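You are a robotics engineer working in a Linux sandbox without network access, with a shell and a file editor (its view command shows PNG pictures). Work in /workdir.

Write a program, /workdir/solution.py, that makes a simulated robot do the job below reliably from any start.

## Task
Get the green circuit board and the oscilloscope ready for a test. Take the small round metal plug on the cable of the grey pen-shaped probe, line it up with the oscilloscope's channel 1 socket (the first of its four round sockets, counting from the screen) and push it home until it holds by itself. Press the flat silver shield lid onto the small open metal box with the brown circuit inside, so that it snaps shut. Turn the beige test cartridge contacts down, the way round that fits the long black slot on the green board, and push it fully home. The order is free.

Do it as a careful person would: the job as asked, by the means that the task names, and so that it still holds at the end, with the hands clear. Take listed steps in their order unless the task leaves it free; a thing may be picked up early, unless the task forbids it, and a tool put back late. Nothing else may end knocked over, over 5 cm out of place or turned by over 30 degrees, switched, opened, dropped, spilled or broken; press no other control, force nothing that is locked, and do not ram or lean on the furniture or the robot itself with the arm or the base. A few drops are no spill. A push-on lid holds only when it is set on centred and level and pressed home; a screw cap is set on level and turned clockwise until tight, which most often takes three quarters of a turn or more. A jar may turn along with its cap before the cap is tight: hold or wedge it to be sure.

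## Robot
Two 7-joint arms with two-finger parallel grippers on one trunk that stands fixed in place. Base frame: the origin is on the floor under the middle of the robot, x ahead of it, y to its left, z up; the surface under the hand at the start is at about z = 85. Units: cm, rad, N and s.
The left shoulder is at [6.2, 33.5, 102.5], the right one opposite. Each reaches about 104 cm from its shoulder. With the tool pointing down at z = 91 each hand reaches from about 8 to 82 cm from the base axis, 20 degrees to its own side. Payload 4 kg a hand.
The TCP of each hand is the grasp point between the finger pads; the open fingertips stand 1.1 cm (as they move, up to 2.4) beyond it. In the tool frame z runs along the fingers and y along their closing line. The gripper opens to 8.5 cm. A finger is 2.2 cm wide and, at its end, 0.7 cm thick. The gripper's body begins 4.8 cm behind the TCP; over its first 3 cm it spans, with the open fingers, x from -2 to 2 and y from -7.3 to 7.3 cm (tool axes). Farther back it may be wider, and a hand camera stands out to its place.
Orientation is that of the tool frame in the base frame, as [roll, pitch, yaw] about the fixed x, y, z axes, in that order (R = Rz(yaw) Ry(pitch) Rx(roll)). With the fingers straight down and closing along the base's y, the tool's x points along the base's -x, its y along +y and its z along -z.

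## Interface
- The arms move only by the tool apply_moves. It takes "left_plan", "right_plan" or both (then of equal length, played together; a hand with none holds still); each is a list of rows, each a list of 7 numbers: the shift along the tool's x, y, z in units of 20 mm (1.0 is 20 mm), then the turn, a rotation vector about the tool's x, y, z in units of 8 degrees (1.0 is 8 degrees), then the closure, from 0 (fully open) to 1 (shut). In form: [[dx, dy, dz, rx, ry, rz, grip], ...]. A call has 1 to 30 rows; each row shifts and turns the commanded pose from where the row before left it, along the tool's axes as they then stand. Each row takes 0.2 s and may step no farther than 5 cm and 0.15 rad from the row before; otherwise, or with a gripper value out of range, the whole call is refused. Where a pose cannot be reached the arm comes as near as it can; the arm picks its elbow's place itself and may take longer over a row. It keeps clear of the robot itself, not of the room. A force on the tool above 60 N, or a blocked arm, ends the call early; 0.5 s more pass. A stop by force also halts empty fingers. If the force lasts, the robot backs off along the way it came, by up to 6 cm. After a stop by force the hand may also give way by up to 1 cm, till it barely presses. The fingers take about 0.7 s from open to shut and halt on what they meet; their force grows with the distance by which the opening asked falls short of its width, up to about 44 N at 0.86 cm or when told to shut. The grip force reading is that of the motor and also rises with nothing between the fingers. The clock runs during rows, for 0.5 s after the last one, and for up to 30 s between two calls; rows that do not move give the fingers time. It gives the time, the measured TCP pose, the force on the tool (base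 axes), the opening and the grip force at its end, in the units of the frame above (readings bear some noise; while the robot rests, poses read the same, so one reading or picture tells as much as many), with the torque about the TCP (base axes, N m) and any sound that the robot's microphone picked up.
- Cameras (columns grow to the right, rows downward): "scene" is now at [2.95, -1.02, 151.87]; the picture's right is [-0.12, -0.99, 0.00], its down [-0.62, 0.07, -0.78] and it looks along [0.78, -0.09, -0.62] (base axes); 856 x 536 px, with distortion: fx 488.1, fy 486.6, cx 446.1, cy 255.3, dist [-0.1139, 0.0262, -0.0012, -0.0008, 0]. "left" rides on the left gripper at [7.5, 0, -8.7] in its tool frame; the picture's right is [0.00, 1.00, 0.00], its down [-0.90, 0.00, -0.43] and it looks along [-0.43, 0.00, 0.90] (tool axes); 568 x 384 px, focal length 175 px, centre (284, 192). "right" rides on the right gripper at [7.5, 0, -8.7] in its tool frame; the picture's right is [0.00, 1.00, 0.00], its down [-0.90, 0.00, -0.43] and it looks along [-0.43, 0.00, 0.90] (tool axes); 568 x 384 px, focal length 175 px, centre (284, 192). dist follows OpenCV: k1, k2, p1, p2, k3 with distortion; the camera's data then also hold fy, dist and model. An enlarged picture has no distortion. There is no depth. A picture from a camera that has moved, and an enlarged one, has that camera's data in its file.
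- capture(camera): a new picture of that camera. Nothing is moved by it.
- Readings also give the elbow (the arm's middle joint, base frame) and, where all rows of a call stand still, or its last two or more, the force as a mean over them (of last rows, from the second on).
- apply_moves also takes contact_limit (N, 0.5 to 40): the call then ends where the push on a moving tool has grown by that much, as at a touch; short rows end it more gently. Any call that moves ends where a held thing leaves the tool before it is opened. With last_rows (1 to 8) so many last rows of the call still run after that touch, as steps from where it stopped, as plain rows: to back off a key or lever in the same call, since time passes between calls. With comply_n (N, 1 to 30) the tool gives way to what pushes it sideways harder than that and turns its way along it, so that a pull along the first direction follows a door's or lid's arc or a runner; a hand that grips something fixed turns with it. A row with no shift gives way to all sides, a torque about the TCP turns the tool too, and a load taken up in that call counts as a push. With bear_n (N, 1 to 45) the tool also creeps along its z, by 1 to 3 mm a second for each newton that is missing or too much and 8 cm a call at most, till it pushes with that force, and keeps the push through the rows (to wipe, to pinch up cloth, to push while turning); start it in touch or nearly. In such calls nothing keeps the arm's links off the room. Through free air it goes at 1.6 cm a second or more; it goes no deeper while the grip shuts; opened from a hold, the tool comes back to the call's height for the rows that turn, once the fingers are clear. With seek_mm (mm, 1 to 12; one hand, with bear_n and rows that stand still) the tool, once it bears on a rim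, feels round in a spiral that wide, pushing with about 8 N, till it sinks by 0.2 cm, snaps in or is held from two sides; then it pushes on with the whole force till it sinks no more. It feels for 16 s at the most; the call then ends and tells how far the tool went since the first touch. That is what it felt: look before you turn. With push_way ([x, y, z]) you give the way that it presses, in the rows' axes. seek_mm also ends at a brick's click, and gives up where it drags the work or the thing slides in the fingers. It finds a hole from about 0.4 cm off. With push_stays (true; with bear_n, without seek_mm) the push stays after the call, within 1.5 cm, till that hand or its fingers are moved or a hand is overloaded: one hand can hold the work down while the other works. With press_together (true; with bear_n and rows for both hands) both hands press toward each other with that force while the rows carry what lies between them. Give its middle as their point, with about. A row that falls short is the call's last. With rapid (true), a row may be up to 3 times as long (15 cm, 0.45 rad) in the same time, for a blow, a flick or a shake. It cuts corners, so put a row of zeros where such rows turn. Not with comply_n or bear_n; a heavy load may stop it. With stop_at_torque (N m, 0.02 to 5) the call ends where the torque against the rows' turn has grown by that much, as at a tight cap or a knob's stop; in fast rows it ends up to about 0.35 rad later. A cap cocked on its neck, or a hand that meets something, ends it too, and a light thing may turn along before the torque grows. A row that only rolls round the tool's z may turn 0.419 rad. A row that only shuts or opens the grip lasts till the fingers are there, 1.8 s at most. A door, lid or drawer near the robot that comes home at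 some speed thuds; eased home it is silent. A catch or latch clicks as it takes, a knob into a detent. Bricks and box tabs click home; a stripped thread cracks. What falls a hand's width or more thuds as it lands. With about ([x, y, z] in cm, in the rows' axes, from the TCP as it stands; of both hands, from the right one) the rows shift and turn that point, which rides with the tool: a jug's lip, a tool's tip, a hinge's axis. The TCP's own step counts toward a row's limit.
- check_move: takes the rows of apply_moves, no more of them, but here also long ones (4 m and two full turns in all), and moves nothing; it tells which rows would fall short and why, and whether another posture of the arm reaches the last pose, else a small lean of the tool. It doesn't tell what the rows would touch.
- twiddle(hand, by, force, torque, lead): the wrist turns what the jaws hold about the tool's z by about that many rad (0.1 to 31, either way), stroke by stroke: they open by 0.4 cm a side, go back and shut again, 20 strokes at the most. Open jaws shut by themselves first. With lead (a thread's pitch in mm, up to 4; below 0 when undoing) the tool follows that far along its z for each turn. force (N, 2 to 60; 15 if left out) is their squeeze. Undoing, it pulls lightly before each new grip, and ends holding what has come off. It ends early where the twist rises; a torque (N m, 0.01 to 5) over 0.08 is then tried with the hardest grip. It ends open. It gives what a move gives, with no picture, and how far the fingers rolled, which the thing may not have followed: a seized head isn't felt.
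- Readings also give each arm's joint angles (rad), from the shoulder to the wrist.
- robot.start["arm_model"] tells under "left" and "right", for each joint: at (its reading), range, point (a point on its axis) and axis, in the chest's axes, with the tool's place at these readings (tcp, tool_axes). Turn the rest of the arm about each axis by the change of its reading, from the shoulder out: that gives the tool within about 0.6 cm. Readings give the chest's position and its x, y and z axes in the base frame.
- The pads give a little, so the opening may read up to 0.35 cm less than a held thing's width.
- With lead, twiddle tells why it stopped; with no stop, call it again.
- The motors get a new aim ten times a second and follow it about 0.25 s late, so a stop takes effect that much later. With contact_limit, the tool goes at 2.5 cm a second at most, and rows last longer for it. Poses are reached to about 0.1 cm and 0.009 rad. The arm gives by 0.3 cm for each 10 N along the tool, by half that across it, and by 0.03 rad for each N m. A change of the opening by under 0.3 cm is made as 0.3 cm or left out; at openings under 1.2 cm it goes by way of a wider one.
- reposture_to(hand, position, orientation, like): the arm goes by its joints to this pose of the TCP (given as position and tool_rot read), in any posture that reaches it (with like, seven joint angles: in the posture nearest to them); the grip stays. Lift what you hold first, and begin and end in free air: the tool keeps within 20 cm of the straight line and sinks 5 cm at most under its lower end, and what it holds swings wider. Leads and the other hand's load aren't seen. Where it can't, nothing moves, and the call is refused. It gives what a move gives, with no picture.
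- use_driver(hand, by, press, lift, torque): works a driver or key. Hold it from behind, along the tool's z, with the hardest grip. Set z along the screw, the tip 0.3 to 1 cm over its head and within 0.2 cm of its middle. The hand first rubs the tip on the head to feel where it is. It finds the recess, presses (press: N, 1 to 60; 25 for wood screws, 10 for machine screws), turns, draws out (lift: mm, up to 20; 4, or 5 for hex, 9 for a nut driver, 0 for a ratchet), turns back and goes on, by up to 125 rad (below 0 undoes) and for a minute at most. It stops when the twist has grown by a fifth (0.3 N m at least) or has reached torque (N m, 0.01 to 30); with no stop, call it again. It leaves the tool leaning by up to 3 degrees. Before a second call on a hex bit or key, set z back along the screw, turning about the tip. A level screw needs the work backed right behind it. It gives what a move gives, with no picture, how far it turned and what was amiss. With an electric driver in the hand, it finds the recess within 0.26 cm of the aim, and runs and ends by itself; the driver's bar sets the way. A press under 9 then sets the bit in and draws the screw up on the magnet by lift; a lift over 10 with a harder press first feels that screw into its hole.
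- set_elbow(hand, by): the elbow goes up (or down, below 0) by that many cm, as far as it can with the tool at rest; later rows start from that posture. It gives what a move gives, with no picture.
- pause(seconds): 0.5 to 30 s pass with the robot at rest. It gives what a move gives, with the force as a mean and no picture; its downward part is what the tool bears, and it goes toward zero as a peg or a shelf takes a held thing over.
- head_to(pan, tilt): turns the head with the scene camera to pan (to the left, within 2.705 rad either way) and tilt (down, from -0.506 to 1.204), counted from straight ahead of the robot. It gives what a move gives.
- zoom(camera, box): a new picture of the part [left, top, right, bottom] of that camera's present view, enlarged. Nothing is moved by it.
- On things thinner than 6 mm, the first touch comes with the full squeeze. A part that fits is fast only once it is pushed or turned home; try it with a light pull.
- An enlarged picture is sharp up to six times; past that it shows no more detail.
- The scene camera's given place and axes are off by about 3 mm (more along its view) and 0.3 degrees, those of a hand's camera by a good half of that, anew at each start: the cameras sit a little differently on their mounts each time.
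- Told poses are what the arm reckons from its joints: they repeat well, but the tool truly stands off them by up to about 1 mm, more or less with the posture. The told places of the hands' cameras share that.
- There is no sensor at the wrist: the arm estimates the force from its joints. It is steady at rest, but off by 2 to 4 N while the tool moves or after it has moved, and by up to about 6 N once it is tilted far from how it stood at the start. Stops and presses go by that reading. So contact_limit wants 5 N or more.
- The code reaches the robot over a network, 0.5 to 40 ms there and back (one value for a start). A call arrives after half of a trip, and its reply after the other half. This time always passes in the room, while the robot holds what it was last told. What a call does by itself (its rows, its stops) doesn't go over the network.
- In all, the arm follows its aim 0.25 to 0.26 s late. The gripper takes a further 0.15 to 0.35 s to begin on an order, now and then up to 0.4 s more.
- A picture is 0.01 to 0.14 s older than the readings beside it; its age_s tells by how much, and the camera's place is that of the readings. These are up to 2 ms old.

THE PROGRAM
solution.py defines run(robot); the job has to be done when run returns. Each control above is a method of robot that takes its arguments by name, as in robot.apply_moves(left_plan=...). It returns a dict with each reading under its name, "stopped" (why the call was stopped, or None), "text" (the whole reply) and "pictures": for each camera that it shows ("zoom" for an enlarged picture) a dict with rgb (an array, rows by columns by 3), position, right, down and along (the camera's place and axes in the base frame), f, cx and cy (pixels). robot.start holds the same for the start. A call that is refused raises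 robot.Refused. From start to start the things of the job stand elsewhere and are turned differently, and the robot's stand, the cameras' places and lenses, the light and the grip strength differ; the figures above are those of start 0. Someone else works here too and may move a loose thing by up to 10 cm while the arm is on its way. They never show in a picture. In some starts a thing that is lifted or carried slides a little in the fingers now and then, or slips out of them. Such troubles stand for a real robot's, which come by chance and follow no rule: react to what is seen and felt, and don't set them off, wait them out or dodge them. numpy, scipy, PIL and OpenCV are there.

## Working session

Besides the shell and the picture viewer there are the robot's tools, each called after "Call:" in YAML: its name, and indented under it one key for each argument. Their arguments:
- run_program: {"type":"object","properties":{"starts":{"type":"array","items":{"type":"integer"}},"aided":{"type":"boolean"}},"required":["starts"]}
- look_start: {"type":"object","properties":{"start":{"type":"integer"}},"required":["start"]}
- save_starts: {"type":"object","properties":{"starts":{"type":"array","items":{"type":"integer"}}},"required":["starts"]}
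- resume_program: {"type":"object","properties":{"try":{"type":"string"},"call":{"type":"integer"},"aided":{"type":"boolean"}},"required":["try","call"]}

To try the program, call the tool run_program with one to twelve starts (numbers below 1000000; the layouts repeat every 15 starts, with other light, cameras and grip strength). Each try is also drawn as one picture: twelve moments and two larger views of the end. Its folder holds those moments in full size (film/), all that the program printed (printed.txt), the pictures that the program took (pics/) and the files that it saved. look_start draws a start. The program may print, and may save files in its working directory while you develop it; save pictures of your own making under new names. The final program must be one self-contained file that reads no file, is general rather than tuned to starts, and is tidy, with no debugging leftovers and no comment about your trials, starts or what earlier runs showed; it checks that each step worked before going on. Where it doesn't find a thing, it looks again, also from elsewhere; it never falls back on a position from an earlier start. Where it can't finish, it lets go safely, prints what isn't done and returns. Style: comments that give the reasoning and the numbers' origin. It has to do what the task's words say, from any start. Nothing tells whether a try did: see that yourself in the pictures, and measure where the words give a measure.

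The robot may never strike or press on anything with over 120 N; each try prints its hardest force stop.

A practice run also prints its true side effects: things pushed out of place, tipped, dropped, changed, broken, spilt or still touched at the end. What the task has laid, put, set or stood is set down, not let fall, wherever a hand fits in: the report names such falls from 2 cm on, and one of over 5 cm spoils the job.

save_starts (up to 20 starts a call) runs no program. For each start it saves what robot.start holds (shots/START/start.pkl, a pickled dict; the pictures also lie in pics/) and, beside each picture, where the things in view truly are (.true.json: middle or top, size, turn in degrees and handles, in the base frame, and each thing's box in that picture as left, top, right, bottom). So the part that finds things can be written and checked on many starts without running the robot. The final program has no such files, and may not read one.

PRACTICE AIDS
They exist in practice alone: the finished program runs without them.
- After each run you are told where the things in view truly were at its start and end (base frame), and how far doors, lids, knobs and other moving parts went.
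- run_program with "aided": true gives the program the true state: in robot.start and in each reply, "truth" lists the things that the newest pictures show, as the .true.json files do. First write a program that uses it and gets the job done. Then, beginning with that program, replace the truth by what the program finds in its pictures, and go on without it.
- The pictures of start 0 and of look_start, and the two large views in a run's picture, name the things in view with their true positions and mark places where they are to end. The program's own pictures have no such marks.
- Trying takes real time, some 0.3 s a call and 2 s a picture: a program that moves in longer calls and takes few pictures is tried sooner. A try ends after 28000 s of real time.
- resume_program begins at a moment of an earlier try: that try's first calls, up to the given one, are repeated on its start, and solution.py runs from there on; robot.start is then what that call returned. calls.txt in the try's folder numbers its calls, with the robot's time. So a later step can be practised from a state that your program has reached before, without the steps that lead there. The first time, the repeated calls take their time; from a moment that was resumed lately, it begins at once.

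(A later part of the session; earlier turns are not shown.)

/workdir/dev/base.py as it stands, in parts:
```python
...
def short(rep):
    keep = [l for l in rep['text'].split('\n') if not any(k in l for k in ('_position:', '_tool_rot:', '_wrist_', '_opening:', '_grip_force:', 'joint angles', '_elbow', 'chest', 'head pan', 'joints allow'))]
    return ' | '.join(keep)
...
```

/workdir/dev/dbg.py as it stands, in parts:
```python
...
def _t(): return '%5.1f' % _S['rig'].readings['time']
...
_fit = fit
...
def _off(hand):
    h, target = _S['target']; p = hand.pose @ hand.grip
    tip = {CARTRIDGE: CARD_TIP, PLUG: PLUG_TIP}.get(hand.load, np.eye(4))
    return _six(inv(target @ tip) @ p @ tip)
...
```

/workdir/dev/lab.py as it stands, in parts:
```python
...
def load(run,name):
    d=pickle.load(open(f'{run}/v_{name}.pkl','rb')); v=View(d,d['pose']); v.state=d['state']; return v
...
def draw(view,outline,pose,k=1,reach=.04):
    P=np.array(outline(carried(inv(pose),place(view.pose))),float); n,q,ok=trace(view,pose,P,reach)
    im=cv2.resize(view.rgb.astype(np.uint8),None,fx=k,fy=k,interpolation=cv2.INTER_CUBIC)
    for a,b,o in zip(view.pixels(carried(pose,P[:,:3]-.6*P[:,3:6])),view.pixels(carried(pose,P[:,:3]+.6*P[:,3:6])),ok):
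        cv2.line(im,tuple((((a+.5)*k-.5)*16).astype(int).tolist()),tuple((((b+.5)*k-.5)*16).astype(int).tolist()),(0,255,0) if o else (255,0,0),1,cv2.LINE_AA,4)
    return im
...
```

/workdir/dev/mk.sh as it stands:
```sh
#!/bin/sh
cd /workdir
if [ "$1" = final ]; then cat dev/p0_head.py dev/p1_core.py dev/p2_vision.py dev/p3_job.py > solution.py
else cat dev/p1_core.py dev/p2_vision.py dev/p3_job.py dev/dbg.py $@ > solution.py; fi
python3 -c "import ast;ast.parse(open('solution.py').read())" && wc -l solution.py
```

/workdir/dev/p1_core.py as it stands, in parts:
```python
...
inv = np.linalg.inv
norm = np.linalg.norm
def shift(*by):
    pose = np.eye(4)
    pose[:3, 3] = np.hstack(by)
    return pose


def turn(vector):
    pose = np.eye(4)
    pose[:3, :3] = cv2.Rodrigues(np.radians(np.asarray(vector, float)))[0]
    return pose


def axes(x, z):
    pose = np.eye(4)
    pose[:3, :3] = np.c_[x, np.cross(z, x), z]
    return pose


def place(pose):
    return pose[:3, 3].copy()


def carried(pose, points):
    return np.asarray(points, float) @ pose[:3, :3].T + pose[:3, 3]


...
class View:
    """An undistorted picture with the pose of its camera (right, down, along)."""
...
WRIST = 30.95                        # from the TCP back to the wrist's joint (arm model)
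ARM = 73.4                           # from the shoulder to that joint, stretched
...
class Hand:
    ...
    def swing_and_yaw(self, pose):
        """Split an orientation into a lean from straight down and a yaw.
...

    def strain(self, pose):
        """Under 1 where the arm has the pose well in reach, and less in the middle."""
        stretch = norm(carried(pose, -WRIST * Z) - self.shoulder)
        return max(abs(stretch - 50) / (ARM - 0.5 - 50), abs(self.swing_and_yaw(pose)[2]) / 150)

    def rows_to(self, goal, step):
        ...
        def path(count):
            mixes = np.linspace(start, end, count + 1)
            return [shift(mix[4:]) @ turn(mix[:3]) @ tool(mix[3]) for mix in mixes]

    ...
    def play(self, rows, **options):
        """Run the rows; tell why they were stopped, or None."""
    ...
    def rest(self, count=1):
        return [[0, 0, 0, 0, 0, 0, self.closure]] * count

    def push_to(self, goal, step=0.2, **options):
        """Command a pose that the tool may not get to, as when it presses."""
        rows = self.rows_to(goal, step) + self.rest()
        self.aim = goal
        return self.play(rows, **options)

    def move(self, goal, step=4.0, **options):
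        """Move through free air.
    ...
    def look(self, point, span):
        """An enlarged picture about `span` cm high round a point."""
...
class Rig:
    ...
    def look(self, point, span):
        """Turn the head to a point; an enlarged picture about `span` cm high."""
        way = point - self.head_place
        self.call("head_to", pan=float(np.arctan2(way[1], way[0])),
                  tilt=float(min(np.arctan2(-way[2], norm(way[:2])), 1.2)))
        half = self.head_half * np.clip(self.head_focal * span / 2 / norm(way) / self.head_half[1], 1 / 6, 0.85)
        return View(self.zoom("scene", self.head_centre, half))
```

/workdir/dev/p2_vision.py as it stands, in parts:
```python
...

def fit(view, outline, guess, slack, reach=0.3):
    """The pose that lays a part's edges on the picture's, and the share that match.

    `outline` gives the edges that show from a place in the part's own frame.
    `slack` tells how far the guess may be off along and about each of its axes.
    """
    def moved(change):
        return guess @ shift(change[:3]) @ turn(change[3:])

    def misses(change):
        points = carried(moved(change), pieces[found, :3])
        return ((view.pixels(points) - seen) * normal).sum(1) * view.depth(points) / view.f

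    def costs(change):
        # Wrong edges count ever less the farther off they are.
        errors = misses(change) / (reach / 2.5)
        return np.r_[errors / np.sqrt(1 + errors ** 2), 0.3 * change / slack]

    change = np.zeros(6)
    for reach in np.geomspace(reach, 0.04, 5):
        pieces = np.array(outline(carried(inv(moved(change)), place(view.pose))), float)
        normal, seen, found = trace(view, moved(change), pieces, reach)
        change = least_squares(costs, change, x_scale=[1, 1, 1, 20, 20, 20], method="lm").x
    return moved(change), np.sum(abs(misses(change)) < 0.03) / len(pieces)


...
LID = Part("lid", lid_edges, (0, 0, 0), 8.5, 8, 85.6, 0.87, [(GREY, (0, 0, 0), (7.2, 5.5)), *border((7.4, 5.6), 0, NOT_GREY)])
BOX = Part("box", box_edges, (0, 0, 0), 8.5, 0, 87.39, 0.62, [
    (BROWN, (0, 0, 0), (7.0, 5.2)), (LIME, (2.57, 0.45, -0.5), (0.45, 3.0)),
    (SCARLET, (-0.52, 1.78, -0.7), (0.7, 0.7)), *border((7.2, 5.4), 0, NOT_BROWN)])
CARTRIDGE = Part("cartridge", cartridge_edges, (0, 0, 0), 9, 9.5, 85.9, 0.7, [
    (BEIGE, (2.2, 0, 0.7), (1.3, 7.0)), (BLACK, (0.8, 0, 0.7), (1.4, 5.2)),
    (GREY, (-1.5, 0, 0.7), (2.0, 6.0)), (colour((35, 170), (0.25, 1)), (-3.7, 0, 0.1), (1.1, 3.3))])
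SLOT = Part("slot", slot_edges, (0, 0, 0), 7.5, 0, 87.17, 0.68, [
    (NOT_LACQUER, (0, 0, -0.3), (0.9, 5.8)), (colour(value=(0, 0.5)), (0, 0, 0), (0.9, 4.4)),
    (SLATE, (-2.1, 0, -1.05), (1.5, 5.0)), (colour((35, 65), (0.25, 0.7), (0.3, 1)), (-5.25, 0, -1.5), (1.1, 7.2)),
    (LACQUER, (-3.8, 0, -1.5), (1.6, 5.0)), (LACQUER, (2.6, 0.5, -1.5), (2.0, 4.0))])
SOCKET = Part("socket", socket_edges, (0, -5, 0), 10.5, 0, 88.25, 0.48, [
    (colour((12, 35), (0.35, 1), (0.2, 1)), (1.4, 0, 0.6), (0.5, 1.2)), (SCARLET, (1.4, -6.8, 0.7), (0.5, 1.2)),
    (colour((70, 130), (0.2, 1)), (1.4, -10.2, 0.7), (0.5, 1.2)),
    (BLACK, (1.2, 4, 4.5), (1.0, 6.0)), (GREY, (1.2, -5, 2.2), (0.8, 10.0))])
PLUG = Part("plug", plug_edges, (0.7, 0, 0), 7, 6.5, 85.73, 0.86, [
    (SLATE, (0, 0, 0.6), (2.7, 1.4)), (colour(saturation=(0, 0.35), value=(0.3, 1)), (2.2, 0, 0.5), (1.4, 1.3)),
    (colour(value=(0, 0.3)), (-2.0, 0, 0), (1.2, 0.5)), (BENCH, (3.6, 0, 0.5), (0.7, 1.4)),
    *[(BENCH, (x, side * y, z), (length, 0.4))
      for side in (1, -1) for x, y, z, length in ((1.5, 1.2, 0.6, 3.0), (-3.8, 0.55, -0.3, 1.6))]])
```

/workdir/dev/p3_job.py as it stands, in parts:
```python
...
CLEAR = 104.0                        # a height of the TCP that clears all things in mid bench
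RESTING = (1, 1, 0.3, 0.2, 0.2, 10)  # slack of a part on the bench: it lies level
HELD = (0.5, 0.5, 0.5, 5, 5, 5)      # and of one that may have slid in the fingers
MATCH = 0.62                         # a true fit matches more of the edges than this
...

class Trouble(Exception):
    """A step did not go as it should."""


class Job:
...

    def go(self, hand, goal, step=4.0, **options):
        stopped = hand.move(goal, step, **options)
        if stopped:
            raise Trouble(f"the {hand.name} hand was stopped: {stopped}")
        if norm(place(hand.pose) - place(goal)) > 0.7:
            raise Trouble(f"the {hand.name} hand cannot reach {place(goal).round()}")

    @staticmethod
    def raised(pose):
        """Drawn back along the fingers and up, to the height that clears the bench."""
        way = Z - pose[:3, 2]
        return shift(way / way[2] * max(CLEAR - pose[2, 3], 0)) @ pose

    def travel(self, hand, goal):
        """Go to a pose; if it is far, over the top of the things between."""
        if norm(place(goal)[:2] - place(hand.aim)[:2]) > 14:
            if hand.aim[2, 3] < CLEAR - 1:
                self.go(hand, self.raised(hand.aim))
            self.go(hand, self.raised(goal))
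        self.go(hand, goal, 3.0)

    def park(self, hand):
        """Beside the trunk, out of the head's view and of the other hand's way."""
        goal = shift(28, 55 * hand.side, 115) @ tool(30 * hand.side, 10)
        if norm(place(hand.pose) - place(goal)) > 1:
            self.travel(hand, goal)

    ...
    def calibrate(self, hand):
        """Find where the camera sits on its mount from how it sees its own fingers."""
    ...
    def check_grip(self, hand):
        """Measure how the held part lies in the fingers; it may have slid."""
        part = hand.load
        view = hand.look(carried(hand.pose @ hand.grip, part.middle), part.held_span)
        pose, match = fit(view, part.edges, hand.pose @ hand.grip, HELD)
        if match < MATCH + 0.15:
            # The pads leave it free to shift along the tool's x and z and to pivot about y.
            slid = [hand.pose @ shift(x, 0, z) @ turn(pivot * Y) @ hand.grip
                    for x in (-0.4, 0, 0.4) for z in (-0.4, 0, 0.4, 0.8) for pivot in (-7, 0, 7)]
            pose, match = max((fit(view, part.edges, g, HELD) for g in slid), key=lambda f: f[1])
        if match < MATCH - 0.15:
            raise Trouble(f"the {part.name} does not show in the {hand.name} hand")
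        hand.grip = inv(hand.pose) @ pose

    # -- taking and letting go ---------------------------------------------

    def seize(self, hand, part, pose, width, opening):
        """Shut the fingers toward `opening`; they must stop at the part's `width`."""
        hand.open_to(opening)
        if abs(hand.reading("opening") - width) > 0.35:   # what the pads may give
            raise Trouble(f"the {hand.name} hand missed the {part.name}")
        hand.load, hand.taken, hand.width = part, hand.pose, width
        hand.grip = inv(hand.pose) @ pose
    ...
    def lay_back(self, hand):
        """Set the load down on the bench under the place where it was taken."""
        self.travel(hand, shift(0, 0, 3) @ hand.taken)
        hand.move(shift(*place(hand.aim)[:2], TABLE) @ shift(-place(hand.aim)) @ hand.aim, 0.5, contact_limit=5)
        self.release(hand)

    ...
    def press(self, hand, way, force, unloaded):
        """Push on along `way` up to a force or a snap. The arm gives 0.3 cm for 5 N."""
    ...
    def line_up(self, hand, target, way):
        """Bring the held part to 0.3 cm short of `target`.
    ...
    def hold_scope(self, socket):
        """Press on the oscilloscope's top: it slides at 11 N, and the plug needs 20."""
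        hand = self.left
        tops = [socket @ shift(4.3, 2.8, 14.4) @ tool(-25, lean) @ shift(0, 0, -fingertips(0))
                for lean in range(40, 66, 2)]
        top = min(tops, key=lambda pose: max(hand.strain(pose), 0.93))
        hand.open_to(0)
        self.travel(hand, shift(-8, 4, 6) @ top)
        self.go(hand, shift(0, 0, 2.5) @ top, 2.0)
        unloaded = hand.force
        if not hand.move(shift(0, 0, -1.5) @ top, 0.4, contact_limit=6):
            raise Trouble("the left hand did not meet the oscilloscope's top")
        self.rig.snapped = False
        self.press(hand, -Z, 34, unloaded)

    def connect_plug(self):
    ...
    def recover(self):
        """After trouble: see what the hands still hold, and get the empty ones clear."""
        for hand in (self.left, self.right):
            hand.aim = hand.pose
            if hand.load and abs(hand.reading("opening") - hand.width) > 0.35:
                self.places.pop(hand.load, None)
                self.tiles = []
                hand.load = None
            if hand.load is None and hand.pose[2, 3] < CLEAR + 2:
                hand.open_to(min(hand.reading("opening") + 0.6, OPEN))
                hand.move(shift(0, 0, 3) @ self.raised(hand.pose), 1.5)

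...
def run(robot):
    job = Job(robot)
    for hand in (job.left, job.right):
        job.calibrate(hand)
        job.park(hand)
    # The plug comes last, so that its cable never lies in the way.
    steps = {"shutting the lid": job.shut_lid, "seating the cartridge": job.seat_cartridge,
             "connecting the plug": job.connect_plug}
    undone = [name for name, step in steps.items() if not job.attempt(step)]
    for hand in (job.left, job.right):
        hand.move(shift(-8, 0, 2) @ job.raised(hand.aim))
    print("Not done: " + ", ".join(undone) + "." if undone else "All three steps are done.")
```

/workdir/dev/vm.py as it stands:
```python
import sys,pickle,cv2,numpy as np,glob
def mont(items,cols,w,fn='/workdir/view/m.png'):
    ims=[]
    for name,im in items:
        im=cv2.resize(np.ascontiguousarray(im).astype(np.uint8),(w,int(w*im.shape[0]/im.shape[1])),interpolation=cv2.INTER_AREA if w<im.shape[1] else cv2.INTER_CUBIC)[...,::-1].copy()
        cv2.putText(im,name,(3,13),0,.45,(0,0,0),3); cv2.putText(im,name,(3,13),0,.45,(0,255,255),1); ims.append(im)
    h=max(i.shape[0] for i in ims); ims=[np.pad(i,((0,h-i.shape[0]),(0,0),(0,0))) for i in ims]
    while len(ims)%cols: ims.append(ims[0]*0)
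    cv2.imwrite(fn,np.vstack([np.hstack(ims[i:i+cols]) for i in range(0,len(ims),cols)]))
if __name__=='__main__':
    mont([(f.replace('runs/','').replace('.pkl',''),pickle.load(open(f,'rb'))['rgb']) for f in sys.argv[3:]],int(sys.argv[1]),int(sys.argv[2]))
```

View /workdir/runs/019_start4/film.png

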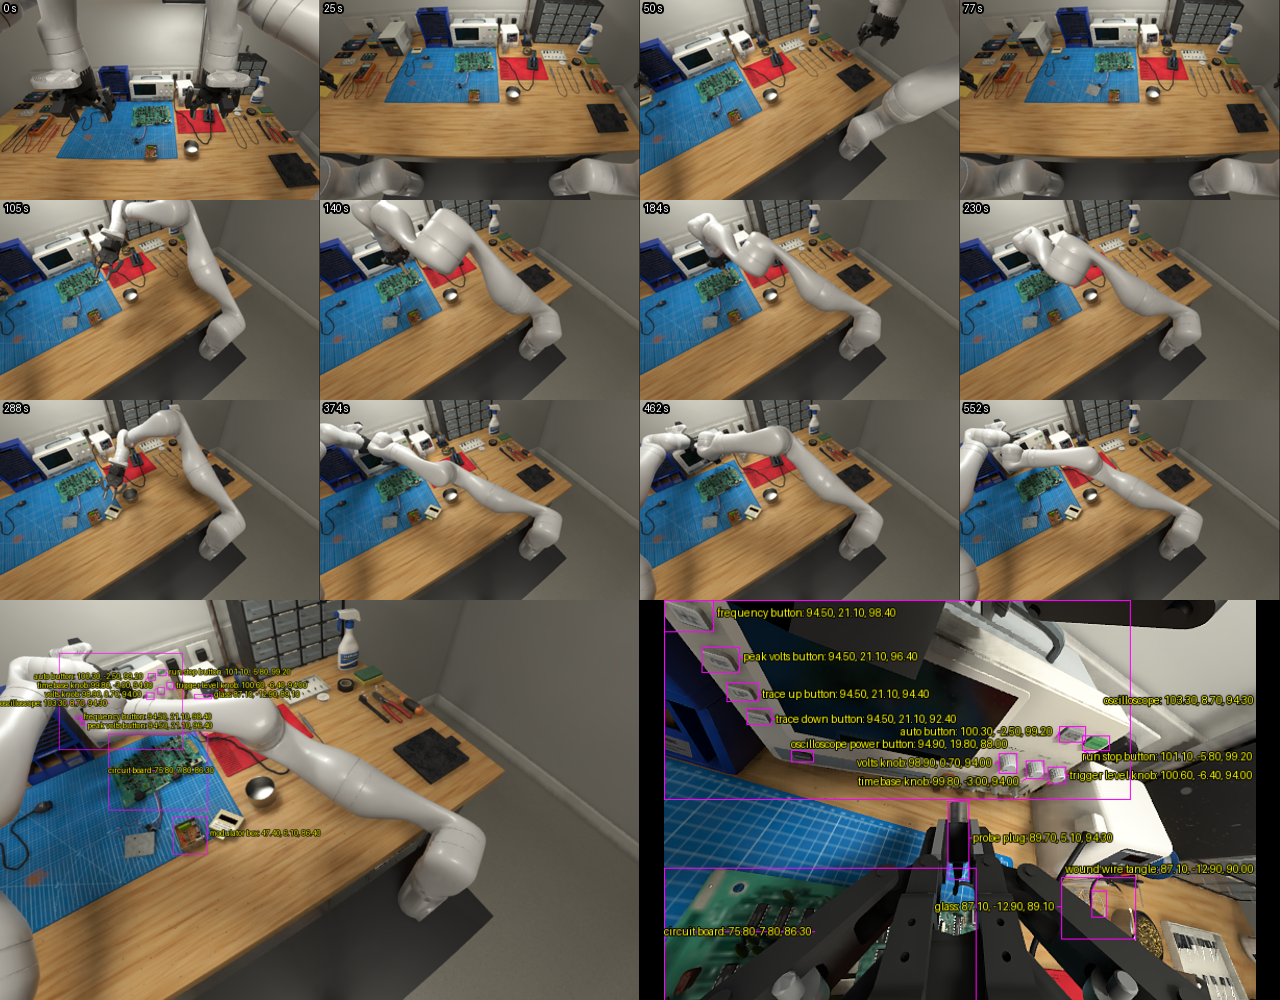

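```bash
cd /workdir && cat > dev/sv.py <<'E'
# show saved dev views with their best fit drawn: sv.py cols width files...
import sys
exec(open('/workdir/dev/lab.py').read())
PARTS={p.name:p for p in (LID,BOX,CARTRIDGE,SLOT,SOCKET,PLUG)}
def ld(f):
    d=pickle.load(open(f,'rb')); v=View(d,d['pose']); v.d=d; v.tcp=d['tcp']; return v
if __name__=='__main__':
    out=[]
    for f in sys.argv[3:]:
        v=ld(f); name=os.path.basename(f)[2:-4]; part=[p for n,p in PARTS.items() if n in name][0]
        if v.d['fits']:
            g,p,q=max(v.d['fits'],key=lambda f:f[2]); out.append((f.split('/')[-2]+' '+name+' %.2f'%q,draw(v,part.edges,p,2)))
        else: out.append((f.split('/')[-2]+' '+name,v.rgb))
    mont(out,int(sys.argv[1]),int(sys.argv[2]))
E
python3 dev/sv.py 2 760 runs/019_start4/v_1[2356]* runs/019_start4/v_22* runs/019_start0/v_20*
```

```text
(no output)
```

View /workdir/view/m.png

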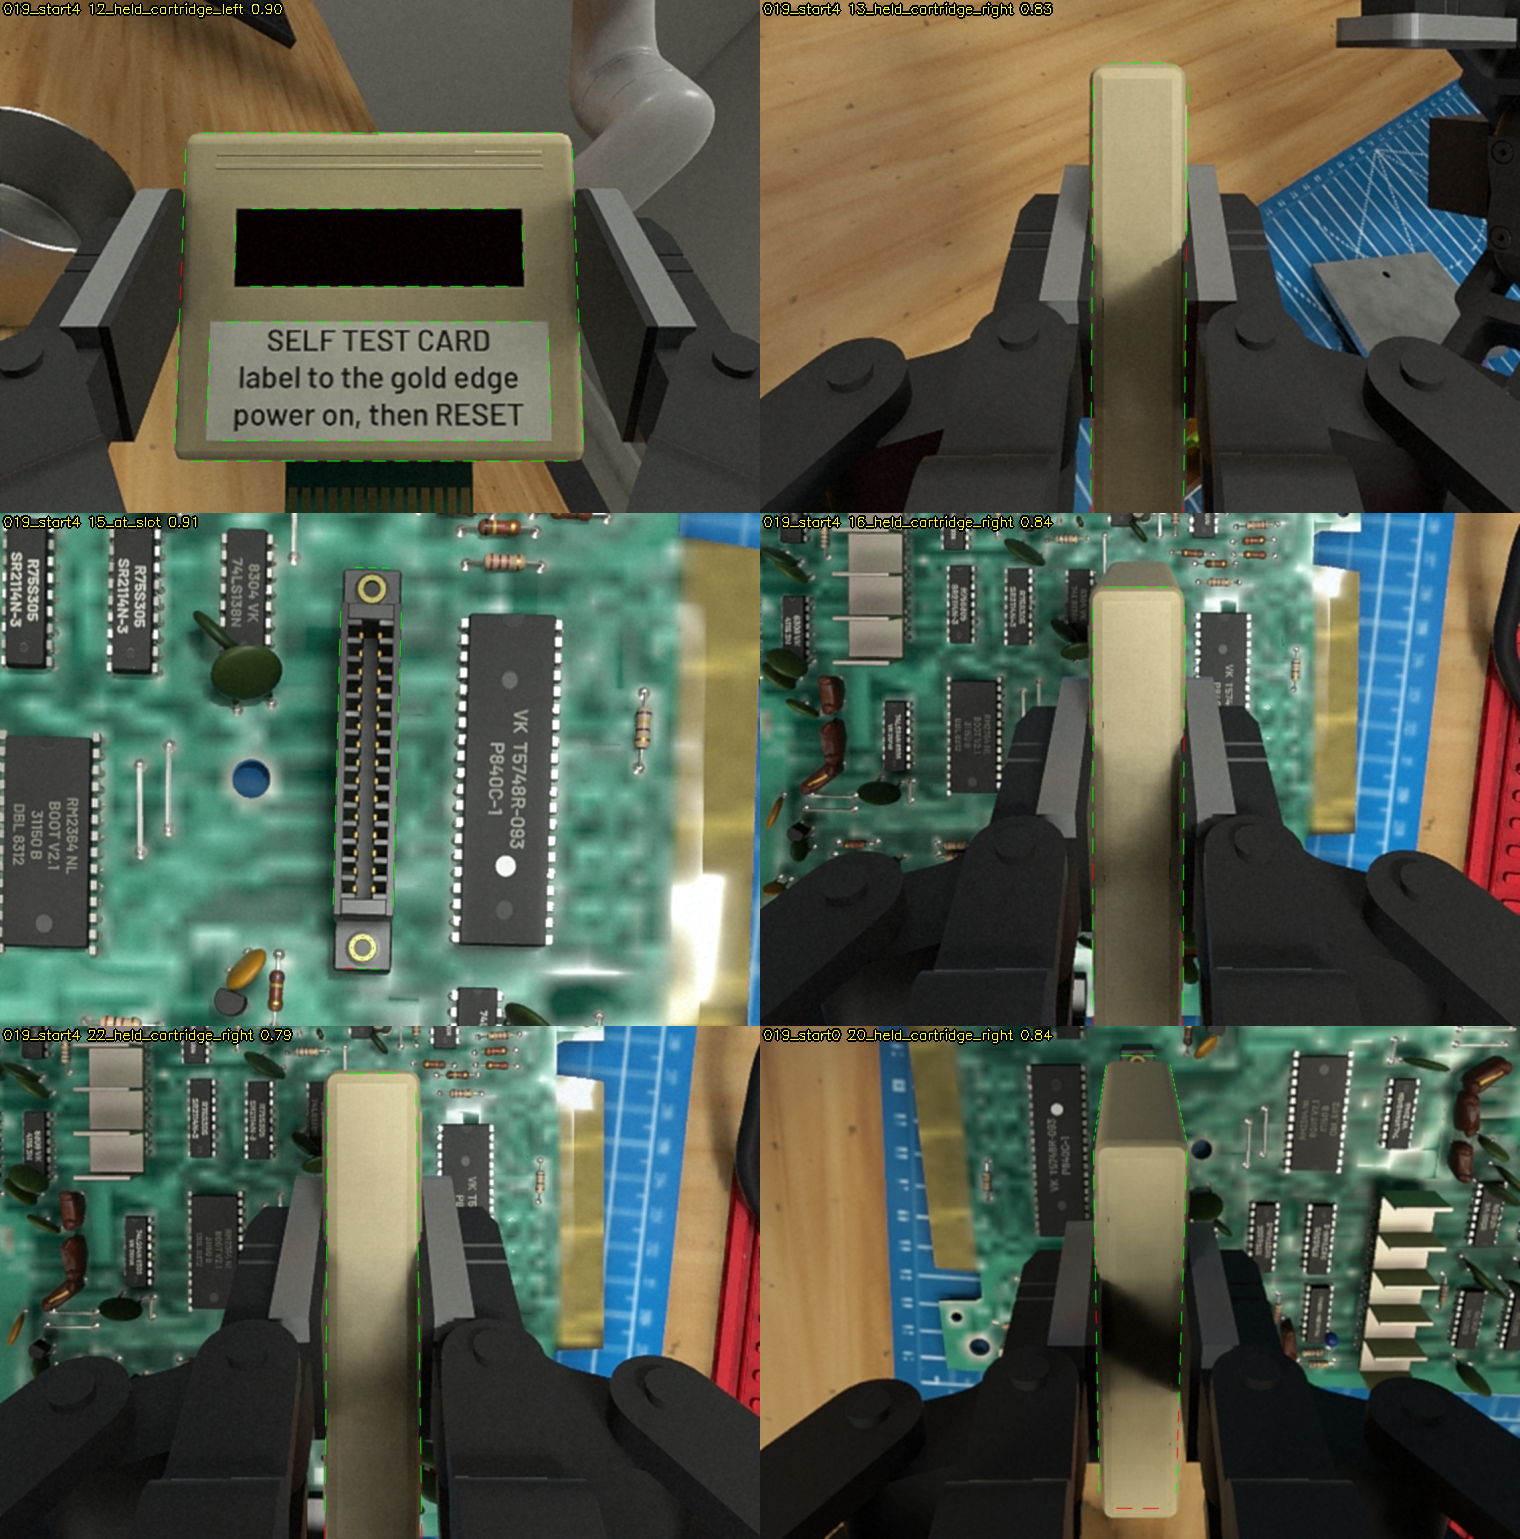

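```bash
cd /workdir && cp dev/p3_job.py dev/p3_job_v1.py && python3 - <<'E'
import re
s=open('dev/p2_vision.py').read()
s=s.replace('''def fit(view, outline, guess, slack, reach=0.3):''','''def fit(view, outline, guess, slack, reach=0.3, frame=None):''')
s=s.replace('''    `slack` tells how far the guess may be off along and about each of its axes.
    """
    def moved(change):
        return guess @ shift(change[:3]) @ turn(change[3:])
''','''    `slack` tells how far the guess may be off along and about each of its own
    axes, or those of `frame`.
    """
    frame = guess if frame is None else frame
    local = inv(frame) @ guess

    def moved(change):
        return frame @ shift(change[:3]) @ turn(change[3:]) @ local
''')
open('dev/p2_vision.py','w').write(s)
s=open('dev/dbg.py').read()
s=s.replace('''def fit(view, outline, guess, slack, reach=0.3):
    p, q = _fit(view, outline, guess, slack, reach)''','''def fit(view, outline, guess, slack, reach=0.3, frame=None):
    p, q = _fit(view, outline, guess, slack, reach, frame)''')
open('dev/dbg.py','w').write(s)
s=open('dev/p3_job.py').read()
s=s.replace('''HELD = (0.5, 0.5, 0.5, 5, 5, 5)      # and of one that may have slid in the fingers''','''HELD = (0.5, 0.02, 0.5, 0.06, 3, 0.06)   # and of a held one: it can only slide in the pads' plane''')
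a=s.index('        part = hand.load\n        view = hand.look(carried(hand.pose @ hand.grip')
b=s.index('    # -- taking and letting go')
s=s[:a]+'''        part, grip = hand.load, squared(hand.grip)
        view = hand.look(carried(hand.pose @ grip, part.middle), part.held_span)
        pose, match = fit(view, part.edges, hand.pose @ grip, HELD, frame=hand.pose)
        if match < MATCH + 0.2:
            slid = [hand.pose @ shift(x, 0, z) @ turn(pivot * Y) @ grip
                    for x in (-0.4, 0, 0.4) for z in (-0.4, 0, 0.4, 0.8) for pivot in (-7, 0, 7)]
            pose, match = max((fit(view, part.edges, g, HELD, frame=hand.pose) for g in slid), key=lambda f: f[1])
        if match < MATCH - 0.15:
            raise Trouble(f"the {part.name} does not show in the {hand.name} hand")
        hand.grip = inv(hand.pose) @ pose

'''+s[b:]
s=s.replace('''class Trouble(Exception):''','''def squared(grip):
    """A part's pose in the tool as the jaws force it: centred, and flat against the pads."""
    normal = grip[:3, abs(grip[1, :3]).argmax()]
    rotation = turn(np.degrees(np.cross(normal, Y)) * np.sign(normal[1])) @ shift(-place(grip)) @ grip
    return shift(place(grip) * (1, 0, 1)) @ rotation


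class Trouble(Exception):''')
s=s.replace('''        hand.grip = inv(hand.pose) @ pose
        hand.grip[1, 3] = 0   # the jaws centre it''','''        hand.grip = squared(inv(hand.pose) @ pose)''')
s=s.replace('''    @staticmethod
    def raised(pose):
        """Drawn back along the fingers and up, to the height that clears the bench."""
        way = Z - pose[:3, 2]
        return shift(way / way[2] * max(CLEAR - pose[2, 3], 0)) @ pose
''','''    @staticmethod
    def raised(hand, pose, height=CLEAR):
        """Drawn back along the fingers and up to a height, and in where the arm is too short."""
        way = Z - pose[:3, 2]
        pose = shift(way / way[2] * max(height - pose[2, 3], 0)) @ pose
        inward = (hand.shoulder - place(pose)) * (1, 1, 0)
        return shift(inward / norm(inward) * max(hand.stretch(pose) - ARM + 1.5, 0) * 1.3) @ pose
''')
s=s.replace('self.raised(hand.aim)','self.raised(hand, hand.aim)').replace('self.raised(goal)','self.raised(hand, goal)').replace('self.raised(hand.pose)','self.raised(hand, hand.pose)').replace('job.raised(hand.aim)','job.raised(hand, hand.aim)')
s=s.replace('''        unloaded = hand.force
        if not hand.move(shift(0, 0, -1.5) @ top, 0.4, contact_limit=6):
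            raise Trouble("the left hand did not meet the oscilloscope's top")
        self.rig.snapped = False
        self.press(hand, -Z, 34, unloaded)
''','''        if not hand.move(shift(0, 0, -1.5) @ top, 0.4, contact_limit=6):
            raise Trouble("the left hand did not meet the oscilloscope's top")
        way = hand.pose[:3, :3].T @ (-Z - 0.1 * socket[:3, 0])
        hand.play(hand.rest(4), bear_n=30, push_way=way.tolist(), push_stays=True)
''')
open('dev/p3_job.py','w').write(s)
s=open('dev/p1_core.py').read()
s=s.replace('''    def strain(self, pose):
        """Under 1 where the arm has the pose well in reach, and less in the middle."""
        stretch = norm(carried(pose, -WRIST * Z) - self.shoulder)
        return max(abs(stretch - 50) / (ARM - 0.5 - 50), abs(self.swing_and_yaw(pose)[2]) / 150)
''','''    def stretch(self, pose):
        return norm(carried(pose, -WRIST * Z) - self.shoulder)

    def strain(self, pose):
        """Under 1 where the arm has the pose well in reach, and less in the middle."""
        return max(abs(self.stretch(pose) - 50) / (ARM - 0.5 - 50), abs(self.swing_and_yaw(pose)[2]) / 150)
''')
open('dev/p1_core.py','w').write(s)
E
cat > dev/x1.py <<'E'

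# probing experiment: capture range of slot and socket
def insert(self, hand, target, way, entered, home, force):
    self.line_up(hand, target, way)
    part = hand.load
    ax = (target[:3, 1], target[:3, 2])
    offs = [(0, 0)] + [(0, b) for b in (.06, -.06, .12, -.12, .2, -.2)]
    res = []
    def probe(a, b):
        o = a * ax[0] + b * ax[1]
        hand.move(shift(o - .9 * way) @ target @ inv(hand.grip), .4)
        hand.move(shift(o - .45 * way) @ target @ inv(hand.grip), .3)
        un = hand.force; a0 = hand.aim; before = _off(hand)
        hand.push_to(shift(way * 1.0) @ a0, .3)
        r = _off(hand); f = hand.force - un
        print(_t(), 'probe', part.name, (a, b), 'before', before[:3], 'after', r, 'F', f, 'left', self.left.force if part is PLUG else '')
        hand.push_to(a0, .4)
        return r[0] * (1 if part is PLUG else -1), b
    res = [probe(a, b) for a, b in offs]
    deep = max(r[0] for r in res); b = np.mean([r[1] for r in res if r[0] > deep - .06]).round(2)
    for a in ((.1, -.1, .2, -.2, .32, -.32) if part is CARTRIDGE else (.06, -.06, .12, -.12, .2, -.2)): probe(a, b)
    hand.move(shift(-1.6 * way) @ target @ inv(hand.grip), .4); self.check_grip(hand)
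    o = b * ax[1]
    _ins(self, hand, shift(o) @ target, way, entered, home, force)
_ins = Job.insert; Job.insert = insert
def run(robot):
    job = Job(robot)
    for hand in (job.left, job.right):
        job.calibrate(hand); job.park(hand)
    for step in (job.seat_cartridge, job.connect_plug):
        try: step()
        except Exception:
            print(_tb.format_exc()); job.recover()
            for hand in (job.left, job.right):
                if hand.load: job.lay_back(hand)
E
dev/mk.sh dev/x1.py
```

```text
1087 solution.py
```

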